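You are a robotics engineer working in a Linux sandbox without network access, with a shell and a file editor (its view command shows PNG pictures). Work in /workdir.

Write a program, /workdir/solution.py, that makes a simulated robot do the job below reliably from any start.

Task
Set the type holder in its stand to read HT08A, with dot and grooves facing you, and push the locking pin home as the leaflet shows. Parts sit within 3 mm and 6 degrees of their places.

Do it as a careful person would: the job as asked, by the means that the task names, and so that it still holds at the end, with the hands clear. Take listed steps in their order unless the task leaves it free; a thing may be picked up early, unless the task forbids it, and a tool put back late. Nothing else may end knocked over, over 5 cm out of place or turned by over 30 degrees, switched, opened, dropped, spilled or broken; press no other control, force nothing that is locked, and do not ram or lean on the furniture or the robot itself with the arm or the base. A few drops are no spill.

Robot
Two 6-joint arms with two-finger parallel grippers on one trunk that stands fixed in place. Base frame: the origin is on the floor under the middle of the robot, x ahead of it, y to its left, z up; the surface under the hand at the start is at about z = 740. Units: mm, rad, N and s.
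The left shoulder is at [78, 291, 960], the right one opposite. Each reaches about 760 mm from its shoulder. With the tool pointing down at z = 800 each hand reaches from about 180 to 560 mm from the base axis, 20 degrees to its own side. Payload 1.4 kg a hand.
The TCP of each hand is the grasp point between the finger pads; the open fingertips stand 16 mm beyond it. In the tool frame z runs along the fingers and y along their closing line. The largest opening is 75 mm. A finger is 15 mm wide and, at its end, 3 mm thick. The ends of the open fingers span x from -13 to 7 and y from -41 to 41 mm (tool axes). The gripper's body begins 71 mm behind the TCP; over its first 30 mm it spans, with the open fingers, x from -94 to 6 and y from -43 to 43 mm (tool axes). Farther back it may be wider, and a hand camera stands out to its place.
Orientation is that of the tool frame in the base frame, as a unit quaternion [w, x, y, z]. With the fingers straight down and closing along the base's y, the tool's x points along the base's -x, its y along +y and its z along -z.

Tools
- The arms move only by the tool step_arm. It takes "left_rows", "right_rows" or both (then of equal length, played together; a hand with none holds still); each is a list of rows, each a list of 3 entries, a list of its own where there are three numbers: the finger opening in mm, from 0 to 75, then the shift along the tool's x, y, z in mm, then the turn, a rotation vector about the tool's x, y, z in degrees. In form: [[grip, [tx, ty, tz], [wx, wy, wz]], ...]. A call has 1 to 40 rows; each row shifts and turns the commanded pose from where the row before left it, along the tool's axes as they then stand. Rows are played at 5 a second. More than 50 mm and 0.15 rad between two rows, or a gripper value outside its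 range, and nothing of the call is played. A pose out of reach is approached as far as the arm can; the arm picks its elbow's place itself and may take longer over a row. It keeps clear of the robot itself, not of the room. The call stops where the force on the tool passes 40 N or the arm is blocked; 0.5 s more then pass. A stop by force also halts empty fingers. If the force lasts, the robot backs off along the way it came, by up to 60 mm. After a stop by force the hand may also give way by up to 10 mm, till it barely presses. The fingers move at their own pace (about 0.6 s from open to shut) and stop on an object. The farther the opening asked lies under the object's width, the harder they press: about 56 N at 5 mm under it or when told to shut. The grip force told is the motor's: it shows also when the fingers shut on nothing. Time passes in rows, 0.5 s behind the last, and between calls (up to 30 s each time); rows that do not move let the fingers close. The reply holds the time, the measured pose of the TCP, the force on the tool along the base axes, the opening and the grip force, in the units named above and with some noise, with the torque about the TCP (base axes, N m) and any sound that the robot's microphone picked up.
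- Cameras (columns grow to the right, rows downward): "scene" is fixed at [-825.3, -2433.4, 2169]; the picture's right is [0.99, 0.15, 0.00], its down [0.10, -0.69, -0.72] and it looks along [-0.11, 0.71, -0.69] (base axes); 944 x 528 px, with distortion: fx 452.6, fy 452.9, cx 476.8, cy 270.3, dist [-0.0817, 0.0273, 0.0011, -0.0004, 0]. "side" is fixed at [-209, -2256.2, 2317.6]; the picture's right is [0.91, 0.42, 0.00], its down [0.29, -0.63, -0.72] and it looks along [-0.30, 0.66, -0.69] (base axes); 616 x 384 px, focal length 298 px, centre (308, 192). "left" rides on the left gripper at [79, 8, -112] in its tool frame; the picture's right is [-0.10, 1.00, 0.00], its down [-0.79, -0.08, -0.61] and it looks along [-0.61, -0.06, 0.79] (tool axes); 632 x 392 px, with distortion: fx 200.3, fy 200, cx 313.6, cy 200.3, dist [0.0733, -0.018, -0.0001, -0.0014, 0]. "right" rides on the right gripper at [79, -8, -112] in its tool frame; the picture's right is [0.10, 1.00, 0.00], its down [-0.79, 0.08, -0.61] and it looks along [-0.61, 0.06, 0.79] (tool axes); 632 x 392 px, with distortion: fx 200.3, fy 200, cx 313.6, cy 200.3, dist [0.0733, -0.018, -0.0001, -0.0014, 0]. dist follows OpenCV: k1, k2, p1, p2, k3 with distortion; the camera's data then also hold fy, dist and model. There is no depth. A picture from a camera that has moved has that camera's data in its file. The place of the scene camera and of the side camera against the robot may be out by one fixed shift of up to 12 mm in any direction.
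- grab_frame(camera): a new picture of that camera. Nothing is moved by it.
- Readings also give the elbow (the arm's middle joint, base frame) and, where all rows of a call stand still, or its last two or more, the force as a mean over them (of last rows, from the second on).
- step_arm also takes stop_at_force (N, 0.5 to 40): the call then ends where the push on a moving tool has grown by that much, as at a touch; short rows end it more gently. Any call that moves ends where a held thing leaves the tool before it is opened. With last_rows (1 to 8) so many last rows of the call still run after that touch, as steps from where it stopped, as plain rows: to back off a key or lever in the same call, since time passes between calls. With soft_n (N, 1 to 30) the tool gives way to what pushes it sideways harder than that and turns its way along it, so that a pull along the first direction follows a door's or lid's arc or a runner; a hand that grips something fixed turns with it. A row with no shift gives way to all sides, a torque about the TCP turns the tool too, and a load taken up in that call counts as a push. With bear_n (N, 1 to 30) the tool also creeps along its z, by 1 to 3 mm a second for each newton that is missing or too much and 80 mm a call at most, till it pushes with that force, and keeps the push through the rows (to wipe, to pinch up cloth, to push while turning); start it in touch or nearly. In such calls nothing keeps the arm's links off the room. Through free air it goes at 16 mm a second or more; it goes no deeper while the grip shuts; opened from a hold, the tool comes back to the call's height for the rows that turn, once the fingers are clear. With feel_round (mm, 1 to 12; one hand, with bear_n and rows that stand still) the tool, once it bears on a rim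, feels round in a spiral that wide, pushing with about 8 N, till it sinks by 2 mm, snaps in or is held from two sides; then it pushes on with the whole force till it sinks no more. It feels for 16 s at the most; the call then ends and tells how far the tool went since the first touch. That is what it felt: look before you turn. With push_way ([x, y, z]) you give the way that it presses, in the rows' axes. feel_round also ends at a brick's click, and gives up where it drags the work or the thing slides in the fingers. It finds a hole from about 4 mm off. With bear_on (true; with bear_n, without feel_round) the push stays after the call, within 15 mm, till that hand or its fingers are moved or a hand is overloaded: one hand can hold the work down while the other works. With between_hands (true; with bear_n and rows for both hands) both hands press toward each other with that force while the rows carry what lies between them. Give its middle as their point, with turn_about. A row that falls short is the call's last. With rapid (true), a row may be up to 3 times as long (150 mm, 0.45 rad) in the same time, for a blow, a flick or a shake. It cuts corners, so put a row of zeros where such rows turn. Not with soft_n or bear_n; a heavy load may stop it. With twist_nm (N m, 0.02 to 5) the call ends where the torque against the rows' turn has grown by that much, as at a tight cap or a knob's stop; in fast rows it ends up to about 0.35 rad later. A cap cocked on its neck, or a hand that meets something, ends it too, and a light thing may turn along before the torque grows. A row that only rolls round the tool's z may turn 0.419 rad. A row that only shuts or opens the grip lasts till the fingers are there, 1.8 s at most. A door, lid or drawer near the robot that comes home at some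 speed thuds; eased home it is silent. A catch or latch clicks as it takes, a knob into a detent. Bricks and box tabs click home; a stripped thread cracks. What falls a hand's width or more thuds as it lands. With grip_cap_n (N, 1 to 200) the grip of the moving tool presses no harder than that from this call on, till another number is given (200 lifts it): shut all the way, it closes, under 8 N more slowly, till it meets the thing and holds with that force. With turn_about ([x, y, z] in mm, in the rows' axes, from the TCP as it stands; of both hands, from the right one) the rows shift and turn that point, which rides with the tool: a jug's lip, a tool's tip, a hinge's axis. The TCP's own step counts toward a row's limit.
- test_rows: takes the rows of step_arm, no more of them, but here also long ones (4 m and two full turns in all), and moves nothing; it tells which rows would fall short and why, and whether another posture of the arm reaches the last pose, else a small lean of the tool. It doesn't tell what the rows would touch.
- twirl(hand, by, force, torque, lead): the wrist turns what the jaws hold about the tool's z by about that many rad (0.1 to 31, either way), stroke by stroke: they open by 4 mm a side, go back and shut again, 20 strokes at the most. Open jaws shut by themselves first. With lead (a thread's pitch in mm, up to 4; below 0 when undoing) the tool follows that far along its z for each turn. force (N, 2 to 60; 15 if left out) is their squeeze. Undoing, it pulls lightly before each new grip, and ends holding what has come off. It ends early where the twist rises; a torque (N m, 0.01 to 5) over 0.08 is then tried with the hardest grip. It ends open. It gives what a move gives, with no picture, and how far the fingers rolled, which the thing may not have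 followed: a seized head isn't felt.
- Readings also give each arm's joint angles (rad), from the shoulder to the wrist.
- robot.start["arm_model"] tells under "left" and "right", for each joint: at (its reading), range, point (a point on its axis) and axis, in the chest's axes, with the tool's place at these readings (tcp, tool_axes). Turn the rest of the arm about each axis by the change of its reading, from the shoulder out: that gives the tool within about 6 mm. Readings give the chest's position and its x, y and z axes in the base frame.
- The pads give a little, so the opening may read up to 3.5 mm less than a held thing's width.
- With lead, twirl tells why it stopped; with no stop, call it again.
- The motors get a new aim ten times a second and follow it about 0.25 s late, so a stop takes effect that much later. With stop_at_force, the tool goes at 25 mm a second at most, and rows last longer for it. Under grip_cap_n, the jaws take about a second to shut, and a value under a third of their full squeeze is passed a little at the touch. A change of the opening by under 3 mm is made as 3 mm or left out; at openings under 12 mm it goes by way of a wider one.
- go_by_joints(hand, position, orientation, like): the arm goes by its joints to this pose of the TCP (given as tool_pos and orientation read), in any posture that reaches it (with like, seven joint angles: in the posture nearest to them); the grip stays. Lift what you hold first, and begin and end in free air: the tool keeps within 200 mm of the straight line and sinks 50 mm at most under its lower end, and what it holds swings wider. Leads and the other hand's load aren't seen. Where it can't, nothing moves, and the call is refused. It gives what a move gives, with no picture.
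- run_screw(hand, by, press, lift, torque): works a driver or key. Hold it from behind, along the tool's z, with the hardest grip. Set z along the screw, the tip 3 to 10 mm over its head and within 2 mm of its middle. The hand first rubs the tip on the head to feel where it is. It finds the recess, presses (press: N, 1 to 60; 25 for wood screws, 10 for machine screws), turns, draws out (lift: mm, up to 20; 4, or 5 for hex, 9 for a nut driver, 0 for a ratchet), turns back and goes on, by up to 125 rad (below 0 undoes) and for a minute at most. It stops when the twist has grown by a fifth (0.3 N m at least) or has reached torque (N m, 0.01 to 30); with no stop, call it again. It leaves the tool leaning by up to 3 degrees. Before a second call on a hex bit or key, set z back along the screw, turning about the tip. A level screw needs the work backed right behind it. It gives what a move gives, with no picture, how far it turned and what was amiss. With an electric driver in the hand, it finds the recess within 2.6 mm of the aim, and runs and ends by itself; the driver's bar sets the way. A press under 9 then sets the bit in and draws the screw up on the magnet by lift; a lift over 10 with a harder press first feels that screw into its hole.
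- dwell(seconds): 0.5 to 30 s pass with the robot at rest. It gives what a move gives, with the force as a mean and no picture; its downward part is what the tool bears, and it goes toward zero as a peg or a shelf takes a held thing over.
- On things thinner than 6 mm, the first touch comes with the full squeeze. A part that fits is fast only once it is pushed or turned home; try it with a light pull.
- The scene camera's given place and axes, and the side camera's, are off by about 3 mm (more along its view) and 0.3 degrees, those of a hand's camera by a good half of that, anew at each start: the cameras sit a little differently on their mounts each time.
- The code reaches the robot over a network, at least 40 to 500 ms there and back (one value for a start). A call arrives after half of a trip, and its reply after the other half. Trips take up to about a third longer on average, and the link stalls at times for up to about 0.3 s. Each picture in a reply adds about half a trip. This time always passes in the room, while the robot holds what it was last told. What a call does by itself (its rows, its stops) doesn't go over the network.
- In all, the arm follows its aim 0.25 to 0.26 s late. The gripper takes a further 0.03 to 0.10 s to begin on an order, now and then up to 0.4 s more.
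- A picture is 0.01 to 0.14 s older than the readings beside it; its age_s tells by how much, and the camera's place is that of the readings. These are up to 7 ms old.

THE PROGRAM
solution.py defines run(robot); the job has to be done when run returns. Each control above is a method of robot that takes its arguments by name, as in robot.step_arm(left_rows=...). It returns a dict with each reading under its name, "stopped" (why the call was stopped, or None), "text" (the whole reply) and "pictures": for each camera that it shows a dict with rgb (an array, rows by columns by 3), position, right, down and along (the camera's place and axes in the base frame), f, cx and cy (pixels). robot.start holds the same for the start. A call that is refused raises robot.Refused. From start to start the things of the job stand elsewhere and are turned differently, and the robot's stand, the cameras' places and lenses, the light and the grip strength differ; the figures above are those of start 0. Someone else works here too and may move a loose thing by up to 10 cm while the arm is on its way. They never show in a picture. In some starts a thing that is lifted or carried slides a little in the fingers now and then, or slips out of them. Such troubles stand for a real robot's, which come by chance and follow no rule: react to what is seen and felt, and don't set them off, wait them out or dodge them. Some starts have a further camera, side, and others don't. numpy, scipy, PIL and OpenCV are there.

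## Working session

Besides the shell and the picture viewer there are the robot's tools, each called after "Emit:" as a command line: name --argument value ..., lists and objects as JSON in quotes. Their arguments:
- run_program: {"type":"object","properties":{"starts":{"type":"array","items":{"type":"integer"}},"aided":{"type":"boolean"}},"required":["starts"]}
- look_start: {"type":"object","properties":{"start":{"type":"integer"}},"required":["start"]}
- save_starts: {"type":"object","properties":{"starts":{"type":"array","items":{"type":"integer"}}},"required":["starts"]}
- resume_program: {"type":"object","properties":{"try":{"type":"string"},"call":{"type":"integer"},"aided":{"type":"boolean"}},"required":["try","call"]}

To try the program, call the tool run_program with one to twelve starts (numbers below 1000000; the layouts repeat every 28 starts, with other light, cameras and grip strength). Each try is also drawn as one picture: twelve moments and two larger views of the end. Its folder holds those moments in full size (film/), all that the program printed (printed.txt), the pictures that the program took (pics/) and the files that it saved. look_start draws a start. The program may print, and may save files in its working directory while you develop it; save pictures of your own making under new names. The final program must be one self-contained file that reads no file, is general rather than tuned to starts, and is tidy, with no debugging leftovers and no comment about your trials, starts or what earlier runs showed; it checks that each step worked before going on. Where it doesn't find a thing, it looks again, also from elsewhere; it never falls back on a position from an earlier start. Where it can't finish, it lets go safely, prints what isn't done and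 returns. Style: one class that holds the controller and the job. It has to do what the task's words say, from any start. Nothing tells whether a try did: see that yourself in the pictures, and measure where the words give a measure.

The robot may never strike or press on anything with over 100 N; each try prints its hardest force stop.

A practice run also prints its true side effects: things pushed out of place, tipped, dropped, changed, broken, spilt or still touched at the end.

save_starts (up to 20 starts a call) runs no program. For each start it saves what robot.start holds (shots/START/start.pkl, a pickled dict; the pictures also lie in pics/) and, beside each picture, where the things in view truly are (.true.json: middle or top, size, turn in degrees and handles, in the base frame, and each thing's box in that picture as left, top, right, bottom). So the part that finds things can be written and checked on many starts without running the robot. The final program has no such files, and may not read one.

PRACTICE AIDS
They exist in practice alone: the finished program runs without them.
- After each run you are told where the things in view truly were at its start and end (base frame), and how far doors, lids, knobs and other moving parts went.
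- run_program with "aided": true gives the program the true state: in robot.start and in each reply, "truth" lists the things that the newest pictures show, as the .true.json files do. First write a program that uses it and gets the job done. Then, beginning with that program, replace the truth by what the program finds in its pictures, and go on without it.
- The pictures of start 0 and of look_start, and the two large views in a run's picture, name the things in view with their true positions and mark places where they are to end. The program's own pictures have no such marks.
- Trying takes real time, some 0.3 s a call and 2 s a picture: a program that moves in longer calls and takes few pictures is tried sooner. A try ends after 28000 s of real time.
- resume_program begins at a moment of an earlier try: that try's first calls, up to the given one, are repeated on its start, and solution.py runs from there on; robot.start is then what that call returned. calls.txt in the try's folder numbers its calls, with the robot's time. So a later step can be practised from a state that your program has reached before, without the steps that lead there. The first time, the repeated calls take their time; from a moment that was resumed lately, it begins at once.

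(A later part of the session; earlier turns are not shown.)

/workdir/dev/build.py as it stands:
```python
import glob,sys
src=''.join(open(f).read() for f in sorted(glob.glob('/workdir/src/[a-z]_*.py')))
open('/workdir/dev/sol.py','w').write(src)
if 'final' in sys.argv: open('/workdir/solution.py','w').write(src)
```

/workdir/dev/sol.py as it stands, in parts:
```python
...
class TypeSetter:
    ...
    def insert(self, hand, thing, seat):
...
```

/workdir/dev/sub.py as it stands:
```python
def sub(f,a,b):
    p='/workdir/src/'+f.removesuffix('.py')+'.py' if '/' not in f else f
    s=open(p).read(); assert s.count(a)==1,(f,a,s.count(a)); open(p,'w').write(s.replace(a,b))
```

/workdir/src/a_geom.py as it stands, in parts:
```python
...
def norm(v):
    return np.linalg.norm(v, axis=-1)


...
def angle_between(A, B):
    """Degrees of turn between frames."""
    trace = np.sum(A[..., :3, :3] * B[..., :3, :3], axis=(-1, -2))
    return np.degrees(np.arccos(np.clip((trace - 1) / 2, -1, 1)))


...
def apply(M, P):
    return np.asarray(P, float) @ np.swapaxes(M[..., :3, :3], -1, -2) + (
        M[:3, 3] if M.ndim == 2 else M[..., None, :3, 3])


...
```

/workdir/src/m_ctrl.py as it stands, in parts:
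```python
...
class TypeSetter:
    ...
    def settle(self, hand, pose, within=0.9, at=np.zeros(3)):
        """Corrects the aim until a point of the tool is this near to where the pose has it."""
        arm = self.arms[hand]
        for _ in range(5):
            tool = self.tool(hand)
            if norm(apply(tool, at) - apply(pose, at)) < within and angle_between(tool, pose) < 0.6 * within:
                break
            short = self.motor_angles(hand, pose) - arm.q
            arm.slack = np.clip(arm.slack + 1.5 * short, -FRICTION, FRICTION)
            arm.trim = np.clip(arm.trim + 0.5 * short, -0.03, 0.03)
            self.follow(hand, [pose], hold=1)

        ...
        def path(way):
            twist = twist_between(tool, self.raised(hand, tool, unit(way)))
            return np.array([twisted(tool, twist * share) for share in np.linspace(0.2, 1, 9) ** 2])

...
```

```bash
cd /workdir && ./E 118 122 127 134; for s in 118 122 127 134; do echo == $s; ./L $s '!!|LEAN|PLAY' 124 | cut -c1-200; done
```

```text
118: 1 The holder reads HT08A and is locked.;2 the left arm stopped short: out of reach;1 the left arm stopped short: the held thing left the tool; the commande;1 the pin is not in the grip;1 the pin is not where it was; 0 exc
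122: 1 The holder reads HT08A and is locked.; 0 exc
127: 1 The holder reads HT08A and is locked.; 0 exc
134: 1 The holder reads HT08A and is locked.;1 the right arm stopped short: the force on the tool passed its limit at; 0 exc
== 118
runs/124_start118
[136 t284] PLAY [202.84  -6.09 804.96] [-179.78    0.74 -142.63] None ["left hand out of reach, approached as far as the arm can: row 3 (row 3: the arm would meet the robot's 
[136 t284] !! the left arm stopped short: out of reach
[140 t300]   !! renew True [0.4 -0.4 1.0 0.0 0.0 0.1]
[143 t304] PLAY [203.08  -3.93 803.  ] [ 179.95    0.88 -143.59] None ["left hand out of reach, approached as far as the arm can: row 2 (row 2: the arm would meet the robot's 
[143 t304] !! the left arm stopped short: out of reach
[147 t339]   !! renew True [0.4 0.2 0.8 -0.1 -0.1 0.1]
[420 t866] PLAY [378.21 196.51 848.2 ] [-179.61   17.59   75.76] stopped in row 8 (left hand): the held thing left the tool; the commanded pose is now the measured one [] [420
[420 t866] !! the left arm stopped short: stopped in row 8 (left hand): the held thing left the tool; the commanded pose is now the measured one
[424 t872]   !! renew True [-1.0 -0.1 -0.5 0.0 0.1 -0.0]
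[467 t962] !! the pin is not where it was
== 122
runs/124_start122
== 127
runs/124_start127
== 134
runs/124_start134
[303 t632] PLAY [ 421.99 -121.07  769.23] [153.4  -18.94  90.68] stopped in row 5 (right hand): the force on the tool passed its limit at 43 N (the readings are from after the
[303 t632] !! the right arm stopped short: stopped in row 5 (right hand): the force on the tool passed its limit at 43 N (the readings are from after the stop); the commanded 
[309 t646]   !! renew True [0.3 -0.1 0.3 0.1 -0.1 0.1]
```

```bash
cd /workdir && ./L 134 '.' 124 | sed -n '/^\[28[0-9] /,/^\[335 /p' | cut -c1-260 | head -40; ls runs/124_start134 | grep -E '^(29|30|31)' | tr '\n' ' '; grep -n "out of reach" runs/124_start118/log.txt | cut -c1-420
```

```text
[283 t594]   lead True [-4.1 0.9 -3.8]1 [0.1 -0.3 -4.8]-1 [1.1 0.4 -10.3]-1 [3.8 -0.4 -11.0]4 [1.3 -0.1 -7.0]-1
[291 t611]   seat a0.63 [0.59, 0.52] [0.9 0.2 -0.4 0.5 0.9 0.3] 
[291 t611] == CK pin
[291 t611] plan pin right c15.9 o30 [12.   -1.37  3.76] x[-0.9 -0.1  0.3] z[-0.3  0.3 -0.9] low [0.0 0.0 0.0]
[294 t619]   place [-0.0 -0.8 1.1 0.0 -0.1 -0.0] a0.81 n130 [0.1 -0.6 -0.0 -0.1 0.0 0.4]
[296 t622]   place [-0.7 0.1 1.0 -0.1 0.0 -0.1] a0.73 n130 [0.5 -0.2 -0.3 -0.1 0.0 -0.2]
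[303 t632] PLAY [ 421.99 -121.07  769.23] [153.4  -18.94  90.68] stopped in row 5 (right hand): the force on the tool passed its limit at 43 N (the readings are from after the
[303 t632] !! the right arm stopped short: stopped in row 5 (right hand): the force on the tool passed its limit at 43 N (the readings are from after the stop); the commanded 
[306 t637] == CK pin
[306 t637] plan pin right c24.4 o30 [12. -0.  2.] x[ 0.9 -0.  -0.3] z[-0.3  0.  -0.9] rest [ 511.53 -128.47  747.66] [   0.    -2.9 -135. ]
[309 t646]   !! renew True [0.3 -0.1 0.3 0.1 -0.1 0.1]
[311 t653]   place [-1.2 -0.7 0.4 0.0 0.1 -0.1] a0.65 n129 [-0.4 1.3 -0.1 -0.0 0.0 0.3]
[313 t656]   place [-1.3 0.6 0.9 0.0 0.0 -0.0] a0.61 n128 [-0.1 0.1 -0.1 0.0 -0.0 0.2]
[321 t667]   down True -0.9 [-4.1, -2.9, 11.2]
[324 t672]   down True -1.2 [-1.4, -1.5, 11.7]
[332 t687]   grip w12.5 a0.46 anch 0.00 0.00 slip [-0.4 -0.8 -1.6 0.3 0.1 0.7] corr [-0.2 1.2 -1.5 -0.1 -0.2 -0.0]
[339 t698]   down True 0.5 [-4.8, -1.4, 5.4]
[343 t704] == CK pin
[343 t704] plan pin right c10.9 o30 [12.   -1.37  3.76] x[ 1.   0.1 -0.2] z[-0.2  0.3 -0.9] low [0.0 0.0 0.0]
[346 t713]   place [-1.2 2.2 -0.1 0.0 0.1 0.3] a0.71 n130 [1.5 0.2 -0.1 0.0 -0.0 0.0]
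[348 t716]   place [-0.2 0.7 0.6 -0.0 0.0 0.0] a0.69 n129 [-0.2 -0.1 -0.1 -0.0 0.0 0.2]
[355 t726]   down True 1.6 [-6.1, -1.8, 6.1]
[358 t730]   down True 0.3 [-5.3, -1.2, 5.6]
[369 t751]   grip w12.2 a0.73 anch 0.37 0.53 0.61 slip [-1.5 -0.6 1.5 0.2 -0.1 0.8] corr [-0.0 -0.4 -2.2 0.2 -0.2 0.3]
[375 t758]   grip w12.2 a0.80 anch 0.34 0.50 0.50 slip [2.4 -0.9 1.8 -0.1 0.9 -0.4] corr [0.7 1.7 -1.6 0.2 -0.2 -0.1]
[377 t765]     probe -1.0 0.0 straight [0.8 -1.0 4.7] [2.1, 0.0, -3.3]
[378 t766]     probe -1.0 0.0 settle [-1.3 0.3 3.2] [2.2, 0.1, -2.4]
[379 t769]     probe -1.0 0.0 straight [0.1 -0.2 -14.0] [-2.4, -4.3, 1.4]
[384 t777]   grip w12.2 a0.48 anch 0.50 0.51 0.53 slip [0.1 -2.0 1.9 -0.0 -1.5 -0.1] corr [3.1 0.6 -1.7 0.0 0.1 0.1]
[384 t777]   bore True calls 8 [-0.1 -0.0 -15.1]
[386 t784]     push 4 [-0.0 -0.0 -0.0] [-0.5 3.3 -26.6] [-0.3, -1.3, 0.9]
[387 t786]     push 4 [-0.0 -0.0 -0.0] [-0.2 3.6 -40.9] [-3.9, -4.3, 0.8]
[388 t791]     push 16 [0.0 3.0 0.0] [-1.8 2.2 -45.3] [-1.0, -2.9, -0.2]
[389 t793]     push 4 [-0.0 -0.0 -0.0] [1.2 3.8 -59.4] [-4.1, -3.7, 0.9]
[390 t795]     push 4 [-0.0 -0.0 -0.0] [1.0 3.2 -73.2] [-2.8, -5.0, -1.3]
[391 t799]     push 16 [0.0 5.0 0.0] [-3.8 1.6 -83.6] [-0.3, -2.6, -0.4]
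[392 t801]     push 3 [-0.0 -0.0 -0.0] [0.1 3.8 -85.4] [-3.4, -6.7, 0.2]
[393 t802]     push 1 [0.0 4.0 0.0] [-0.3 3.3 -88.4] [-4.7, -8.4, 0.0]
[394 t803]     push 1 [0.1 8.0 0.0] [-0.9 2.8 -89.8] [3.0, -5.6, -0.8]
[395 t805]     push 1 [0.1 12.0 0.0] [-0.9 2.2 -90.8] [2.7, -8.2, 1.1]
291_seat.png 294_place.png 296_place.png 311_place.png 313_place.png 21:[136 t284] PLAY [202.84  -6.09 804.96] [-179.78    0.74 -142.63] None ["left hand out of reach, approached as far as the arm can: row 3 (row 3: the arm would meet the robot's body; short by 11.0 mm and 0.017 rad)"] [152.22]
22:[136 t284] !! the left arm stopped short: out of reach
27:[143 t304] PLAY [203.08  -3.93 803.  ] [ 179.95    0.88 -143.59] None ["left hand out of reach, approached as far as the arm can: row 2 (row 2: the arm would meet the robot's body; short by 10.0 mm and 0.0 rad)"] [154.03]
28:[143 t304] !! the left arm stopped short: out of reach
```

```bash
cd /workdir && sed -n '296,306p' runs/124_start134/calls.txt | cut -c1-200; ./L 134 '.' 124 | grep -n "^\[29[6-9]\|^\[30[0-3]" | cut -c1-300; grep -n "stopped" runs/124_start134/prints.txt | cut -c1-400
```

```text
296 621.8 s grab_frame
297 624.3 s step_arm
298 625.4 s step_arm
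299 626.5 s step_arm
300 627.7 s step_arm
301 628.8 s step_arm
302 630.0 s step_arm
303 631.6 s step_arm
304 632.7 s step_arm
305 635.7 s step_arm
306 636.8 s step_arm
60:[296 t622]   place [-0.7 0.1 1.0 -0.1 0.0 -0.1] a0.73 n130 [0.5 -0.2 -0.3 -0.1 0.0 -0.2]
61:[303 t632] PLAY [ 421.99 -121.07  769.23] [153.4  -18.94  90.68] stopped in row 5 (right hand): the force on the tool passed its limit at 43 N (the readings are from after the
62:[303 t632] !! the right arm stopped short: stopped in row 5 (right hand): the force on the tool passed its limit at 43 N (the readings are from after the stop); the commanded 
1:   !! stopped stopped in row 5 (right hand): the force on the tool passed its limit at 43 N (the readings are from after the stop); the commanded pose is now the measured one call 303
2:the right arm stopped short: stopped in row 5 (right hand): the force on the tool passed its limit at 43 N (the readings are from after the stop); the commanded pose is now the measured one
```

View /workdir/runs/124_start134/296_place.png

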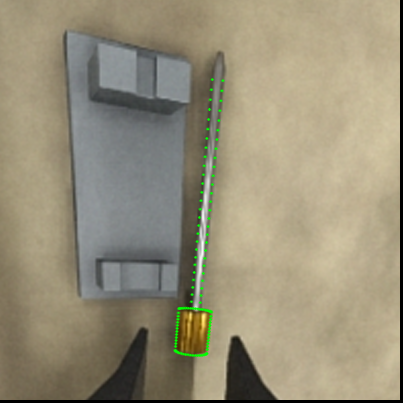

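```bash
cd /workdir && python3 - <<'E'
import sys
sys.path.insert(0,'dev')
from sub import sub
f='src/m_ctrl.py'
sub(f,'''        """Corrects the aim until a point of the tool is this near to where the pose has it."""
        arm = self.arms[hand]
        for _ in range(5):
            tool = self.tool(hand)
            if norm(apply(tool, at) - apply(pose, at)) < within and angle_between(tool, pose) < 0.6 * within:
                break
''','''        """Corrects the aim until a point of the tool is this near to where the pose has it, or the hand presses."""
        arm = self.arms[hand]
        for _ in range(5):
            tool = self.tool(hand)
            there = norm(apply(tool, at) - apply(pose, at)) < within and angle_between(tool, pose) < 0.6 * within
            if there or norm(np.array(self.reply[hand + "_ft_force"])) > 18:
                break
''')
E
grep -n "def norm" -A3 src/a_geom.py; awk 'length>120' src/*.py; python3 dev/build.py; grep -h "probe\|  down" runs/12[0-4]*/log.txt | grep -o "\[[-0-9., ]*\]$" | python3 -c "
import sys,numpy as np
F=np.array([eval(l) for l in sys.stdin if ',' in l]); n=np.linalg.norm(F,axis=1); print(len(n),np.percentile(n,[50,90,99,100]))"; grep -h "probe.*settle" runs/1[012]*/log.txt | grep -o "\[[-0-9., ]*\]$" | python3 -c "
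import sys,numpy as np
F=np.array([eval(l) for l in sys.stdin if ',' in l]); n=np.linalg.norm(F,axis=1); print(len(n),np.percentile(n,[50,90,99,100]))"
```

```text
33:def norm(v):
34-    return np.linalg.norm(v, axis=-1)
35-
36-
224 [ 3.62063408 10.31941899 28.87684297 37.0154022 ]
76 [3.27637545 5.43458529 6.76513311 7.20832852]
```

Emit:
run_program --starts '[139,130,161,162]'

```text
start 139: the program ran to its end; ended at 1951 s after 840 calls; force stops 0; side effects: none; picture: runs/125_start139/film.png
truly, at the start (base frame, mm): type holder middle [349.0, 41.0, 773.0], turned -112.0 degrees; figure eight type middle [633.0, 109.0, 761.0], turned -109.0 degrees; letter a type middle [525.0, 182.0, 761.0], turned 95.0 degrees; letter h type middle [344.0, -57.0, 761.0], turned -154.0 degrees; figure zero type middle [402.0, -46.0, 761.0], turned 108.0 degrees; letter t type middle [413.0, -126.0, 761.0], turned 26.0 degrees; locking pin middle [494.0, -160.0, 745.0], turned 26.0 degrees; letter v type middle [417.0, 169.0, 767.0], turned -90.0 degrees; letter m type middle [463.0, 123.0, 767.0], turned -90.0 degrees; letter x type middle [417.0, 77.0, 767.0], turned -90.0 degrees; type block middle [440.0, 100.0, 748.0], turned -90.0 degrees; medium collet middle [415.0, -265.0, 760.0], turned -90.0 degrees; pin rest middle [488.0, -77.0, 752.0], turned -119.0 degrees; chuck body middle [505.0, -268.0, 779.0], turned -90.0 degrees; small collet middle [415.0, -330.0, 760.0], turned -90.0 degrees; holder block middle [600.0, 200.0, 759.0], turned -90.0 degrees
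truly, at the end (base frame, mm): type holder middle [570.0, 51.0, 784.0], turned -90.0 degrees; figure eight type middle [570.0, 34.0, 818.0], turned -91.0 degrees; letter a type middle [570.0, 17.0, 818.0], turned -90.0 degrees; letter h type middle [570.0, 85.0, 818.0], turned -93.0 degrees; figure zero type middle [570.0, 51.0, 818.0], turned -90.0 degrees; letter t type middle [570.0, 68.0, 818.0], turned -91.0 degrees; locking pin middle [562.0, 39.0, 805.0], turned -90.0 degrees; large collet middle [415.0, -395.0, 760.0], turned -90.0 degrees; small collet middle [415.0, -330.0, 760.0], turned -90.0 degrees; medium collet middle [415.0, -265.0, 760.0], turned -90.0 degrees; knurled nut middle [420.0, -475.0, 752.0], turned -90.0 degrees; chuck body middle [505.0, -268.0, 779.0], turned -90.0 degrees; letter v type middle [417.0, 169.0, 767.0], turned -90.0 degrees; chuck body middle [575.0, -268.0, 779.0], turned -90.0 degrees; chuck block middle [575.0, -268.0, 755.0], turned -90.0 degrees; letter m type middle [463.0, 123.0, 767.0], turned -90.0 degrees

start 130: the program ran to its end; ended at 1292 s after 637 calls; force stops 0; side effects: none; picture: runs/125_start130/film.png
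truly, at the start (base frame, mm): type holder middle [569.0, 415.0, 773.0], turned -80.0 degrees; figure eight type middle [495.0, 104.0, 769.0], turned 41.0 degrees; letter a type middle [381.0, -96.0, 761.0], turned 94.0 degrees; letter h type middle [330.0, 76.0, 761.0], turned -150.0 degrees; figure zero type middle [489.0, 386.0, 761.0], turned -121.0 degrees; letter t type middle [487.0, 2.0, 761.0], turned -77.0 degrees; locking pin middle [442.0, 74.0, 745.0], turned -179.0 degrees; knurled nut middle [320.0, -375.0, 752.0], turned -90.0 degrees; large collet middle [315.0, -295.0, 760.0], turned -90.0 degrees; letter v type middle [317.0, 269.0, 767.0], turned -90.0 degrees; small collet middle [315.0, -230.0, 760.0], turned -90.0 degrees; letter m type middle [363.0, 223.0, 767.0], turned -90.0 degrees; letter x type middle [317.0, 177.0, 767.0], turned -90.0 degrees; type block middle [340.0, 200.0, 748.0], turned -90.0 degrees; holder block middle [500.0, 300.0, 759.0], turned -90.0 degrees; medium collet middle [315.0, -165.0, 760.0], turned -90.0 degrees
truly, at the end (base frame, mm): type holder middle [470.0, 151.0, 784.0], turned -90.0 degrees; figure eight type middle [469.0, 134.0, 818.0], turned -90.0 degrees; letter a type middle [469.0, 116.0, 818.0], turned -90.0 degrees; letter h type middle [470.0, 185.0, 818.0], turned -90.0 degrees; figure zero type middle [469.0, 150.0, 818.0], turned -90.0 degrees; letter t type middle [469.0, 168.0, 818.0], turned -90.0 degrees; locking pin middle [462.0, 139.0, 805.0], turned -90.0 degrees; letter v type middle [317.0, 269.0, 767.0], turned -90.0 degrees; knurled nut middle [320.0, -375.0, 752.0], turned -90.0 degrees; large collet middle [315.0, -295.0, 760.0], turned -90.0 degrees; letter m type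 middle [363.0, 223.0, 767.0], turned -90.0 degrees; small collet middle [315.0, -230.0, 760.0], turned -90.0 degrees; letter x type middle [317.0, 177.0, 767.0], turned -90.0 degrees; type block middle [340.0, 200.0, 748.0], turned -90.0 degrees; chuck body middle [405.0, -168.0, 779.0], turned -90.0 degrees; medium collet middle [315.0, -165.0, 760.0], turned -90.0 degrees

start 161: the program ran to its end; ended at 1083 s after 476 calls; force stops 0; side effects: type h on the floor; picture: runs/125_start161/film.png
truly, at the start (base frame, mm): type holder middle [469.0, 91.0, 773.0], turned -108.0 degrees; figure eight type middle [244.0, -30.0, 761.0], turned 129.0 degrees; letter a type middle [401.0, 105.0, 769.0], turned -122.0 degrees; letter h type middle [188.0, 67.0, 761.0], turned 175.0 degrees; figure zero type middle [317.0, 291.0, 761.0], turned 89.0 degrees; letter t type middle [476.0, 294.0, 761.0], turned -64.0 degrees; locking pin middle [198.0, 152.0, 745.0], turned 106.0 degrees; large collet middle [265.0, -395.0, 760.0], turned -90.0 degrees; small collet middle [265.0, -330.0, 760.0], turned -90.0 degrees; chuck body middle [355.0, -268.0, 779.0], turned -90.0 degrees; medium collet middle [265.0, -265.0, 760.0], turned -90.0 degrees; knurled nut middle [270.0, -475.0, 752.0], turned -90.0 degrees; chuck body middle [425.0, -268.0, 779.0], turned -90.0 degrees; chuck block middle [425.0, -268.0, 755.0], turned -90.0 degrees; letter v type middle [267.0, 169.0, 767.0], turned -90.0 degrees; chuck body middle [495.0, -268.0, 779.0], turned -90.0 degrees
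truly, at the end (base frame, mm): type holder middle [420.0, 50.0, 784.0], turned -91.0 degrees; figure eight type middle [244.0, -30.0, 761.0], turned 129.0 degrees; letter a type middle [430.0, -122.0, 761.0], turned 180.0 degrees; figure zero type middle [317.0, 291.0, 761.0], turned 89.0 degrees; letter t type middle [476.0, 294.0, 761.0], turned -64.0 degrees; large collet middle [265.0, -395.0, 760.0], turned -90.0 degrees; small collet middle [265.0, -330.0, 760.0], turned -90.0 degrees; chuck body middle [355.0, -268.0, 779.0], turned -90.0 degrees; medium collet middle [265.0, -265.0, 760.0], turned -90.0 degrees; chuck body middle [425.0, -268.0, 779.0], turned -90.0 degrees; knurled nut middle [270.0, -475.0, 752.0], turned -90.0 degrees; chuck block middle [425.0, -268.0, 755.0], turned -90.0 degrees; chuck body middle [495.0, -268.0, 779.0], turned -90.0 degrees; holder block middle [450.0, 200.0, 759.0], turned -90.0 degrees; letter m type middle [313.0, 123.0, 767.0], turned -90.0 degrees; type block middle [290.0, 100.0, 748.0], turned -90.0 degrees

start 162: the program ran to its end; ended at 1871 s after 855 calls; force stops 0; side effects: none; picture: runs/125_start162/film.png
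truly, at the start (base frame, mm): type holder middle [620.0, -70.0, 773.0], turned 158.0 degrees; figure eight type middle [351.0, 26.0, 761.0], turned -129.0 degrees; letter a type middle [534.0, 254.0, 761.0], turned 73.0 degrees; letter h type middle [522.0, 191.0, 761.0], turned 168.0 degrees; figure zero type middle [370.0, 234.0, 761.0], turned 74.0 degrees; letter t type middle [337.0, -76.0, 761.0], turned -41.0 degrees; locking pin middle [426.0, -77.0, 745.0], turned -96.0 degrees; letter v type middle [417.0, 169.0, 767.0], turned -90.0 degrees; large collet middle [415.0, -395.0, 760.0], turned -90.0 degrees; letter m type middle [463.0, 123.0, 767.0], turned -90.0 degrees; letter x type middle [417.0, 77.0, 767.0], turned -90.0 degrees; knurled nut middle [420.0, -475.0, 752.0], turned -90.0 degrees; small collet middle [415.0, -330.0, 760.0], turned -90.0 degrees; type block middle [440.0, 100.0, 748.0], turned -90.0 degrees; medium collet middle [415.0, -265.0, 760.0], turned -90.0 degrees; chuck body middle [505.0, -268.0, 779.0], turned -90.0 degrees
truly, at the end (base frame, mm): type holder middle [570.0, 51.0, 784.0], turned -90.0 degrees; figure eight type middle [570.0, 34.0, 818.0], turned -90.0 degrees; letter a type middle [570.0, 17.0, 818.0], turned -90.0 degrees; letter h type middle [570.0, 84.0, 818.0], turned -90.0 degrees; figure zero type middle [570.0, 50.0, 818.0], turned -90.0 degrees; letter t type middle [570.0, 68.0, 818.0], turned -90.0 degrees; locking pin middle [563.0, 40.0, 805.0], turned -90.0 degrees; large collet middle [415.0, -395.0, 760.0], turned -90.0 degrees; small collet middle [415.0, -330.0, 760.0], turned -90.0 degrees; medium collet middle [415.0, -265.0, 760.0], turned -90.0 degrees; knurled nut middle [420.0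, -475.0, 752.0], turned -90.0 degrees; chuck body middle [505.0, -269.0, 779.0], turned -90.0 degrees; letter v type middle [417.0, 169.0, 767.0], turned -90.0 degrees; chuck body middle [575.0, -269.0, 779.0], turned -90.0 degrees; letter m type middle [463.0, 123.0, 767.0], turned -90.0 degrees; chuck block middle [575.0, -269.0, 755.0], turned -90.0 degrees
```

```bash
cd /workdir && ./E 139 130 161 162; ./L 161 '.' 125 | cut -c1-240 | sed -n '1,60p'
```

```text
139: 1 The holder reads HT08A and is locked.;1 the pin didn't go in; 0 exc
130: 1 The holder reads HT08A and is locked.;1 no way to grip the holder;1 the left arm stopped short: the held thing left the tool; the commande;1 the type 0 is not in the grip; 0 exc
161: 1 Not in place: type H, type T, type 0, type 8, type A, pin;1 the left arm stopped short: the held thing left the tool; the commande;1 the type H is not in the grip; 0 exc
162: 1 The holder reads HT08A and is locked.;1 the left arm stopped short: the held thing left the tool; the commande;2 the pin isn't home;1 the type 0 is not where it was;1 the type A didn't go in;4 the type H is not in the grip; 0 exc
runs/125_start161
[62 t114] stock holder:0.69 pin:0.68 T:0.73 8:0.74 A:0.65 M:0.78 X:0.78 V:0.78 0:0.75 H:0.56 unread 0 stand [407.7   48.7  739.87] [  0.28  -0.08 -89.99]
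[62 t114] == CK holder
[62 t114] plan A right c14.5 o30 [-0. -3.  0.] x[0.  1.  0.2] z[ 0.   0.2 -1. ] rest [ 420.  -120.   761.5] [  0.   0. 180.]
[66 t156]   place [-2.0 -0.6 -0.1 0.0 0.2 0.2] a0.78 n90 [-0.3 0.3 -0.1 0.1 0.3 0.9]
[68 t158]   place [-1.2 -0.2 -0.9 -0.2 0.2 0.2] a0.77 n85 [-0.1 0.3 -0.1 -0.0 0.0 -0.2]
[72 t164]   down True 1.7 [-4.0, -6.4, 0.6]
[79 t175]   ONE VIEW
[79 t175]   grip w13.3 a0.77 anch 0.00 slip [-1.7 -0.1 4.2 0.1 -2.8 -0.3] corr [-1.2 -0.4 -0.2 -0.1 -0.2 -0.1]
[85 t185]   down True -2.6 [1.8, 1.4, 3.0]
[89 t191] == CK holder
[89 t191] plan holder left c4.7 o43 [-15.    0.  -13.5] x[-1.  0.  0.] z[-0.  0. -1.] low [-0.0 -9.0 -0.0]
[92 t203]   place [-0.4 -1.1 -0.1 -0.1 0.2 -0.3] a0.81 n177 [0.3 -0.1 -0.3 -0.2 0.0 -0.2]
[94 t205]   place [-0.9 -0.1 0.2 0.1 0.1 -0.2] a0.82 n177 [-0.3 0.0 -0.2 -0.1 0.0 0.1]
[101 t214]   down False -2.0 [0.8, 0.3, 1.4]
[108 t227]   grip w27.0 a0.56 anch 0.62 0.61 slip [0.5 0.4 1.7 0.8 2.1 0.1] corr [-0.0 -3.0 -1.9 -0.1 -0.5 0.3]
[111 t230]   grip w27.0 a0.57 anch 0.65 0.58 slip [0.7 -0.1 -1.3 -0.1 0.4 -0.1] corr [-0.4 -3.1 0.3 -0.3 -0.0 -0.0]
[118 t250]   lead True [-1.2 0.9 -3.8]-3 [0.3 -1.4 -7.1]-4 [1.1 -4.1 -7.9]-5 [0.2 -2.4 -13.2]-3 [-0.5 -1.2 -40.1]7
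[126 t266]   seat a0.73 [0.63, 0.52] [0.5 -0.3 -0.7 0.1 -0.7 -0.4] 
[126 t266] == CK H
[126 t266] plan H left c7.0 o30 [-3.  0. 15.] x[ 0.9 -0.   0.3] z[ 0.3 -0.  -0.9] low [7.0 7.0 0.0]
[128 t280]   place [-0.4 0.8 -0.6 0.2 0.0 0.0] a0.80 n90 [0.0 0.2 -0.0 0.3 -0.1 0.3]
[130 t282]   place [-0.7 0.2 0.1 0.1 0.0 -0.1] a0.77 n90 [0.1 0.3 0.0 0.2 0.0 0.3]
[134 t288]   down False -0.1 [-0.7, -0.3, 1.1]
[136 t291] PLAY [276.35  60.39 869.79] [-179.15  -16.91  171.03] stopped in row 5 (left hand): the held thing left the tool; the commanded pose is now the measured one [] [265
[136 t291] !! the left arm stopped short: stopped in row 5 (left hand): the held thing left the tool; the commanded pose is now the measured one
[139 t296] == CK H
[140 t298]   !! renew True [0.0 0.0 0.0 0.0 0.0 0.0]
[152 t320]   find H False unread 0
[152 t320] == CK H
[220 t470]   find H False unread 1
[220 t470] == CK H
[227 t501]   elev [36, 44, 36] [195, 233, 153]
[227 t501]   inspect 8 False a0.62 e8 [286.78 -63.01 747.1 ] [ 34.17 -89.84 145.9 ]
[227 t501]   find H False unread 0
[227 t501] == CK H
[280 t609]   find H False unread 4
[280 t609] == CK H
[282 t627]   elev [88] [169]
[282 t627]   inspect T True a0.73 e42 [461.93 294.29 760.97] [ -0.16   0.14 -63.6 ]
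[282 t627]   find H False unread 3
[282 t627] == CK H
[286 t638]   elev [88, 36] [169, 181]
[286 t638]   inspect 8 True a0.74 e67 [232.35 -31.97 761.17] [ -0.73  -0.33 128.4 ]
[286 t638]   find H False unread 2
[286 t638] == CK H
[289 t643]   elev [89] [169]
[289 t643]   inspect A True a0.77 e34 [ 420.  -120.   761.5] [  0.   0. 180.]
[289 t643]   find H False unread 1
[289 t643] == CK H
[293 t652]   elev [88, 46] [168, 221]
[293 t652]   inspect 0 True a0.75 e58 [302.62 290.33 760.84] [-0.23 -0.12 88.31]
[293 t652]   find H False unread 0
[293 t652] == CK H
[349 t776]   find H False unread 0
[349 t776] == CK H
[390 t867]   find H False unread 0
[390 t867] == CK H
[437 t983]   find H False unread 1
[437 t983] == CK H
```

```bash
cd /workdir && sed -n '132,143p' runs/125_start161/calls.txt; ls runs/125_start161/pics | sed -n '1,400p' | grep -E '^(12[0-9]|13[0-9]|14[0-9]|0[5-9][0-9])' | tr '\n' ' '; ls runs/125_start161/film; grep -n "thud\|sound" -r runs/125_start161/*.txt | head; grep -n "front" src/*.py
```

```text
132 285.8 s step_arm
133 286.8 s step_arm
134 288.3 s step_arm
135 289.4 s step_arm
136 291.3 s step_arm
137 292.4 s step_arm
138 295.2 s step_arm
139 296.5 s step_arm
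140 297.5 s go_by_joints
141 302.4 s step_arm
142 302.6 s grab_frame
143 305.6 s step_arm
052_left.json 052_left.png 056_left.json 056_left.png 060_left.json 060_left.png 064_left.json 064_left.png 068_left.json 068_left.png 072_left.json 072_left.png 076_left.json 076_left.png 079_left.json 079_left.png 084_right.json 084_right.png 087_right.json 087_right.png 099_right.json 099_right.png 130_left.json 130_left.png 133_right.json 133_right.png 135_left.json 135_left.png 136_right.json 136_right.png 00_0s.png
01_38s.png
02_66s.png
03_103s.png
04_190s.png
05_242s.png
06_352s.png
07_439s.png
08_609s.png
09_850s.png
10_952s.png
11_1083s.png
src/d_shape.py:4:# Seen from the front, x runs to the right, y to the back and z up. An edge sample holds its
src/e_room.py:55:    return solid, extent | (count > 0) & (count < count[:, -1:]) & (COLUMNS[..., 0] < 400)  # the front rim is straight
src/e_room.py:74:    front = np.median(x[free.argmax(axis=0), 0][free.any(axis=0)])
src/e_room.py:75:    before_table = (np.cumsum(free, axis=0) == 0) & (x < front + 25)
src/e_room.py:81:    return clear_room(Record(layers=layers, wall=wall, front=front, table=erode(extent & ~before_table, 3) > 0), ())
src/f_read.py:38:    """The outlines of a type's letters, on its top and its front."""
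src/f_read.py:93:    """Adds evidence to what is known of a type, and turns its pose so that its letters are on top and in front."""
src/m_ctrl.py:14:RIM = 100.0  # parts are kept this far from the table's front rim where that can be done
src/m_ctrl.py:353:        most = np.clip((self.room.front + RIM - x.min()) / (CRUISE - TABLE), least, 1)
src/p_plan.py:84:                 + np.maximum(self.room.front + RIM - spots[:, 0], 0) / 25
src/q_job.py:266:        """Measures from the front how far a part stands out of its seat. If it is home, it counts as fixed."""
src/q_job.py:270:            front = self.look_from([seat.hole[:3, 3] + 8 * axis], unit(self.stand.pose[:3, :3] @ [side, -1, 0.7]))
src/q_job.py:271:            views = views + [front] * bool(front)
```

View /workdir/runs/125_start161/130_place.png

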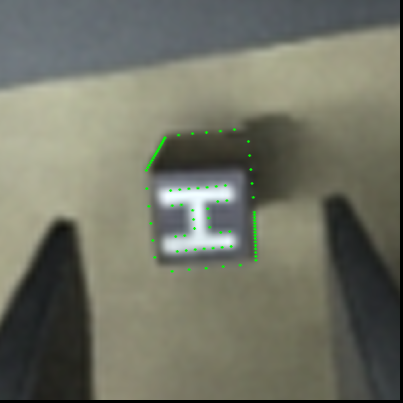

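```bash
cd /workdir && ./L 139 'plan|!!|find|inspect|bore' 125 | cut -c1-170 | head -70
```

```text
runs/125_start139
[62 t137] plan holder left c7.2 o43 [ 0.   0.  -9.5] x[ 0.9 -0.   0.5] z[ 0.5 -0.  -0.9] low [-0.0 -9.0 -0.0]
[115 t281]   inspect H True a0.66 e151 [334.62 -63.19 761.  ] [   0.08    0.15 -154.83]
[115 t281] plan H left c5.4 o30 [-0. -3. 11.] x[-0.  -0.9 -0.3] z[ 0.   0.3 -0.9] low [7.0 -7.0 0.0]
[132 t322] plan H left c13.2 oinf [ 0.24 -2.38  9.31] x[ 0.  -0.9 -0.3] z[-0.   0.3 -0.9] rest [480.  300.  761.5] [  0.   0. -90.]
[149 t361] plan H left c5.4 o30 [-0. -3. 11.] x[-0.  -0.9 -0.3] z[ 0.   0.3 -0.9] low [7.0 -7.0 0.0]
[167 t405] plan H left c13.2 oinf [ 0.23 -3.85  8.57] x[ 0.  -1.  -0.3] z[-0.   0.3 -1. ] rest [480.  300.  761.5] [  0.   0. -45.]
[184 t441] plan H left c5.4 o30 [-0. -3. 11.] x[-0.  -0.9 -0.3] z[ 0.   0.3 -0.9] low [7.0 -7.0 0.0]
[204 t486] plan H left c13.4 oinf [ 0.12 -2.72  8.43] x[ 0.  -1.  -0.3] z[-0.   0.3 -1. ] rest [420.  280.  761.5] [  0.   0. -45.]
[218 t518] plan H left c5.4 o30 [-0. -3. 11.] x[-0.  -0.9 -0.3] z[ 0.   0.3 -0.9] low [7.0 -7.0 0.0]
[238 t564] plan H left c13.5 oinf [ 0.19 -2.44  7.74] x[ 0.  -1.  -0.3] z[-0.   0.3 -1. ] rest [420.  280.  761.5] [  0.   0. -90.]
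[251 t594] plan H left c5.4 o30 [-0. -3. 11.] x[-0.  -0.9 -0.3] z[ 0.   0.3 -0.9] low [7.0 -7.0 0.0]
[266 t632] plan H left c13.5 oinf [ 0.2  -2.38  8.68] x[ 0.  -0.9 -0.3] z[-0.   0.3 -0.9] rest [540.  320.  761.5] [  0.   0. -90.]
[282 t669] plan H left c5.4 o30 [-0. -3. 11.] x[-0.  -0.9 -0.3] z[ 0.   0.3 -0.9] low [7.0 -7.0 0.0]
[302 t715] plan H left c13.5 oinf [ 0.08 -2.42  9.16] x[ 0.  -0.9 -0.3] z[-0.   0.3 -0.9] rest [480.  300.  761.5] [0. 0. 0.]
[320 t756] plan H left c5.5 o30 [-0. -3. 11.] x[-0.  -0.9 -0.3] z[ 0.   0.3 -0.9] low [7.0 -7.0 0.0]
[338 t800] plan H left c13.8 oinf [ 0.15 -2.55  8.41] x[ 0.  -0.9 -0.3] z[-0.   0.3 -0.9] rest [540.  320.  761.5] [  0.   0. -45.]
[355 t837] plan H left c5.6 o30 [-0. -3. 11.] x[-0.  -0.9 -0.3] z[ 0.   0.3 -0.9] low [7.0 -7.0 0.0]
[375 t883] plan H left c13.9 oinf [ 0.15 -2.14  9.07] x[ 0.  -0.9 -0.3] z[-0.   0.3 -0.9] rest [540.  320.  761.5] [0. 0. 0.]
[391 t921] plan H left c5.6 o30 [-0. -3. 11.] x[-0.  -0.9 -0.3] z[ 0.   0.3 -0.9] low [7.0 -7.0 0.0]
[408 t963] plan H left c13.9 oinf [ 0.21 -1.88  7.24] x[ 0.  -1.  -0.3] z[-0.   0.3 -1. ] rest [500.  240.  761.5] [  0.   0. -90.]
[423 t994] plan H left c5.3 o30 [ 3. -0. 11.] x[ 0.9 -0.   0.3] z[ 0.3 -0.  -0.9] low [7.0 -7.0 0.0]
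[460 t1078] plan T left c19.9 o30 [0. 0. 0.] x[ 0.   0.9 -0.3] z[-0.  -0.3 -0.9] rest [480.  300.  761.5] [ 0.  0. 90.]
[477 t1121] plan T left c37.2 oinf [ 0.17 12.5  -8.18] x[ 0.   0.6 -0.8] z[ 0.  -0.8 -0.6] rest [400. 340. 747.] [90.  0.  0.]
[481 t1138] plan T left c16.1 oinf [ 0.23  8.67 -3.32] x[ 0.   0.9 -0.3] z[ 0.  -0.3 -0.9] rest [440.  300.  761.5] [ 0.  0. 90.]
[493 t1169] plan T left c8.4 o30 [ 3. -0. 18.] x[ 0.9 -0.   0.5] z[ 0.5 -0.  -0.9] low [7.0 -7.0 0.0]
[540 t1276]   inspect 0 True a0.66 e114 [392.3  -53.44 760.82] [ -0.16  -0.24 102.97]
[540 t1276] plan 0 left c19.3 o30 [0. 0. 0.] x[ 0.   1.  -0.2] z[-0.  -0.2 -1. ] rest [480.  300.  761.5] [ 0.  0. 90.]
[567 t1335] plan 0 left c9.4 o30 [ 3. -0. 18.] x[ 0.9 -0.   0.5] z[ 0.5 -0.  -0.9] low [7.0 -7.0 0.0]
[607 t1425] plan 8 left c15.2 o42 SKEW[21. -6.  1.] [ 0.  0. 18.] x[-0.6  0.  -0.8] z[ 0.8  0.  -0.6] low [7.0 -7.0 0.0]
[644 t1513] plan A left c19.6 o30 [0. 0. 0.] x[ 0.   1.  -0.2] z[-0.  -0.2 -1. ] rest [480.  300.  761.5] [ 0.  0. 90.]
[668 t1565] plan A left c10.2 o30 [ 0.  0. 18.] x[ 0.9 -0.   0.5] z[ 0.5 -0.  -0.9] low [7.0 -7.0 0.0]
[708 t1658] plan pin right c20.4 o30 [6. 0. 4.] x[-1.   0.  -0.2] z[ 0.2  0.  -1. ] rest [ 411.98 -180.    747.66] [ 0.  -2.9  0. ]
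[742 t1732] plan pin right c7.8 o30 [12.  0.  2.] x[-0.9  0.   0.3] z[-0.3  0.  -0.9] low [0.0 0.0 0.0]
[795 t1846]   bore False calls 18 [4.2 -1.4 3.3]
[796 t1848] !! the pin didn't go in
[797 t1851] plan pin right c4.6 oinf [11.83  0.58  0.46] x[-0.9  0.   0.3] z[-0.3  0.  -0.9] low [0.0 0.0 0.0]
[823 t1910]   bore True calls 8 [-3.2 -0.1 -18.3]
```

```bash
cd /workdir && ./L 162 'plan|!!|find|inspect|bore|seat|down' 125 | cut -c1-170 | head -110
```

```text
runs/125_start162
[62 t113] plan holder right c10.2 o43 [15.  -0.  -9.5] x[ 0.6 -0.  -0.8] z[-0.8  0.  -0.6] low [-0.0 -9.0 -0.0]
[70 t156]   down False -1.4 [-2.4, -0.8, 2.1]
[99 t211]   seat a0.56 [0.38, 0.55] [-0.2 0.3 -0.2 -0.2 0.8 0.5] 
[99 t211] plan H left c5.5 o30 [-0. -3. 11.] x[-0.  -0.9 -0.3] z[ 0.   0.3 -0.9] low [7.0 -7.0 0.0]
[110 t236]   down False -0.1 [-0.4, 0.2, 1.5]
[112 t240] !! the left arm stopped short: stopped in row 9 (left hand): the held thing left the tool; the commanded pose is now the measured one
[116 t246]   !! renew True [0.1 -0.0 0.1 -0.0 -0.0 -0.0]
[127 t265]   find H False unread 0
[197 t433]   find H False unread 1
[205 t468]   inspect H True a0.65 e30 [505.86 160.38 746.42] [-102.32  -89.86 -140.94]
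[205 t468]   find H [505.86 160.38 746.42] [-102.32  -89.86 -140.94] unread 0
[205 t468] plan H left c39.7 o30 [ 3. -0.  0.] x[-0.5  0.  -0.9] z[-0.9  0.   0.5] rest [480. -80. 747.] [ 90. -90.   0.]
[211 t483]   down False -1.0 [-0.4, 0.3, 1.4]
[217 t497] plan NONE H [477.62 -84.77 841.35] [179.62 -60.07 -90.31]
[217 t497] plan H left c99.0 oinf [  9.92   0.18 -11.93] x[-0.9  0.  -0.5] z[-0.5 -0.   0.9] rest ANY
[217 t497] !! lay_down
[234 t539]   find H False unread 1
[247 t584]   inspect H False a0.61 e16 [416.01 324.07 746.24] [  90.09    0.13 -160.1 ]
[247 t584]   find H False unread 1
[247 t584] plan H left c52.5 o30 [  0.   3. -10.] x[-0.  -0.3 -0.9] z[-0.  -0.9  0.3] rest [480. -60. 747.] [90.  0.  0.]
[258 t608]   down False -1.4 [-3.0, -1.8, 2.9]
[271 t635]   down True 0.8 [-5.2, 3.8, 6.7]
[275 t642]   find H False unread 1
[278 t653]   inspect H True a0.60 e26 [480. -60. 747.] [90.  0.  0.]
[278 t653]   find H [480. -60. 747.] [90.  0.  0.] unread 0
[278 t653] plan H right c29.3 o30 [ 0.  3. 18.] x[ 0.   0.5 -0.9] z[-0.  -0.9 -0.5] rest [460.  240.  761.5] [  0.   0. 135.]
[287 t677]   down False 0.2 [0.8, 0.3, 1.8]
[294 t698] plan H right c39.9 oinf [ 0.28  3.6  15.36] x[ 0.   0.5 -0.9] z[-0.  -0.9 -0.5] rest [ 580. -140.  747.] [  90.    0. -135.]
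[301 t724]   down True -1.1 [2.3, 2.5, 2.6]
[305 t730] plan H right c29.1 o30 [ 0.  3. 18.] x[ 0.   0.5 -0.9] z[-0.  -0.9 -0.5] rest [460.  240.  761.5] [  0.   0. 135.]
[316 t750]   down True 2.3 [-5.1, -3.9, 0.7]
[323 t769] plan H right c40.0 oinf [-0.22 18.12 16.71] x[ 0.   0.3 -1. ] z[ 0.  -1.  -0.3] rest [ 460. -180.  747.] [ 90.   0. 180.]
[335 t801]   down True 1.2 [3.0, 2.9, 0.9]
[339 t808] plan H right c29.2 o30 [ 0.  3. 18.] x[ 0.   0.5 -0.9] z[-0.  -0.9 -0.5] rest [460.  240.  761.5] [  0.   0. 135.]
[350 t830]   down True 1.4 [-6.4, -4.7, 2.0]
[359 t852] plan H right c43.0 oinf [ 0.19 13.83 23.96] x[-0.  -0.2 -1. ] z[-0.  -1.   0.2] rest [ 460. -180.  747.] [ 90.   0. 180.]
[372 t888]   down True 1.7 [-6.6, -3.0, 1.8]
[376 t894] plan H right c29.2 o30 [ 0.  3. 18.] x[ 0.   0.5 -0.9] z[-0.  -0.9 -0.5] rest [460.  240.  761.5] [  0.   0. 135.]
[389 t921]   down False 0.4 [-12.7, -7.5, 4.9]
[390 t922] !! the type H is not in the grip
[405 t947]   find H False unread 1
[407 t964]   inspect H True a0.83 e27 [ 466.78 -179.85  746.55] [ 90.09   0.07 174.34]
[407 t964]   find H [ 466.78 -179.85  746.55] [ 90.09   0.07 174.34] unread 0
[407 t964] plan H right c33.3 o30 [ 0.  3. 18.] x[ 0.   0.5 -0.9] z[-0.  -0.9 -0.5] rest [460.  240.  761.5] [  0.   0. 135.]
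[418 t993]   down True 1.8 [-7.4, -5.5, 0.6]
[420 t995] !! the type H is not in the grip
[435 t1021]   find H False unread 1
[437 t1038]   inspect H True a0.71 e26 [ 465.68 -184.76  746.65] [ 90.06   0.07 176.69]
[437 t1038]   find H [ 465.68 -184.76  746.65] [ 90.06   0.07 176.69] unread 0
[437 t1038] plan H right c37.6 o30 [ 0.  3. 18.] x[ 0.   0.5 -0.9] z[-0.  -0.9 -0.5] rest [460.  240.  761.5] [  0.   0. 135.]
[448 t1078]   down True 0.9 [-6.7, -4.3, 2.0]
[450 t1080] !! the type H is not in the grip
[465 t1106]   find H False unread 1
[467 t1120]   inspect H True a0.66 e22 [ 503.15 -224.06  746.56] [  89.93    0.03 -128.62]
[467 t1120]   find H [ 503.15 -224.06  746.56] [  89.93    0.03 -128.62] unread 0
[467 t1120] plan H right c31.9 o33 SKEW[-8. -0. -2.] [ 0.  3. 18.] x[ 0.   0.5 -0.9] z[-0.  -0.9 -0.5] rest [460.  240.  761.5] [  0.   0. 135.]
[475 t1147]   down False 0.6 [-0.6, 0.0, 1.5]
[488 t1172]   down True 1.2 [-1.7, -2.5, 1.2]
[492 t1179] plan H left c8.2 o30 [ 3. -0. 11.] x[ 0.9 -0.   0.3] z[ 0.3 -0.  -0.9] low [7.0 -7.0 0.0]
[504 t1205]   down False -2.0 [-5.5, 1.9, 0.5]
[535 t1263]   seat a0.65 [0.53, 0.58] [-0.5 0.2 0.3 1.2 0.4 1.2] 
[535 t1263] plan T left c9.3 o30 [ 3.  0. 11.] x[-0.8  0.  -0.6] z[ 0.6  0.  -0.8] low [7.0 -7.0 0.0]
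[542 t1280]   down False -0.9 [0.0, 1.5, 3.0]
[569 t1330]   seat a0.46 [0.44, 0.48] [-0.3 -0.2 1.2 -1.0 0.8 -0.6] 
[569 t1330] plan 0 left c8.2 o30 [ 0.  0. 18.] x[ 0.9 -0.   0.5] z[ 0.5 -0.  -0.9] low [7.0 -7.0 0.0]
[573 t1341] !! the type 0 is not where it was
[588 t1364]   find 0 [358.47 232.6  760.58] [-0.34 -0.16 75.15] unread 0
[588 t1364] plan 0 left c10.2 o30 [ 0.  0. 18.] x[ 0.9 -0.   0.5] z[ 0.5 -0.  -0.9] low [7.0 -7.0 0.0]
[597 t1383]   down False -0.1 [-0.4, -0.9, 2.0]
[626 t1451]   seat a0.55 [0.57, 0.5] [0.1 0.2 -0.4 0.3 0.1 1.3] 
[626 t1451] plan 8 left c10.0 o30 [-0. -3. 18.] x[-0.  -0.9 -0.5] z[ 0.   0.5 -0.9] low [7.0 -7.0 0.0]
[635 t1470]   down False -0.2 [0.4, 0.5, 1.9]
[666 t1521]   seat a0.50 [0.46, 0.44] [0.8 -0.0 -1.1 -0.0 1.0 -0.1] 
[666 t1521] plan A left c8.9 o30 [ 0.  0. 18.] x[ 0.9 -0.   0.5] z[ 0.5 -0.  -0.9] low [7.0 -7.0 0.0]
[677 t1542]   down False -0.2 [-4.3, 2.0, 1.1]
[697 t1584] !! the type A didn't go in
[698 t1587] plan A left c6.8 oinf [ 0.62 -0.06 17.27] x[ 0.9 -0.   0.5] z[ 0.5  0.  -0.9] low [7.0 -7.0 0.0]
[724 t1634]   seat a0.63 [0.47, 0.43] [0.4 0.2 -0.6 1.3 -0.4 1.3] 
[724 t1634] plan pin right c9.6 o30 [12. -0.  4.] x[ 0.9 -0.  -0.5] z[-0.5  0.  -0.9] low [0.0 0.0 0.0]
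[737 t1664]   down True -1.1 [-0.8, -1.7, 9.7]
[740 t1668]   down False -2.2 [0.3, 0.1, 8.6]
[770 t1721]   bore True calls 10 [-0.2 0.4 -16.1]
[798 t1776]   seat a0.56 [0.53, 0.59, 0.62, 0.58] [0.3 -25.5 -2.2 2.4 -0.0 -0.4] 
[798 t1776] !! the pin isn't home
[798 t1776] plan pin right c10.6 o30 [12.   -0.68  1.88] x[ 1.   0.1 -0.2] z[-0.2  0.3 -0.9] low [0.0 0.0 0.0]
[809 t1795]   down True -0.1 [-4.2, -3.4, 1.6]
[812 t1799]   down False -2.6 [-4.8, -2.9, 1.9]
[829 t1827]   seat a0.78 [0.59, 0.61, 0.62, 0.6] [0.8 -3.7 -1.5 1.6 0.0 0.2] 
[829 t1827] !! the pin isn't home
[829 t1827] plan pin right c13.4 o30 [12.  0.  0.] x[-0.9 -0.1  0.3] z[-0.3  0.3 -0.9] low [0.0 0.0 0.0]
[840 t1848]   down False -3.1 [-2.3, -0.7, 1.4]
[854 t1865]   seat a0.76 [0.69, 0.69] [0.3 0.6 -0.5 0.6 0.0 0.6] 
```

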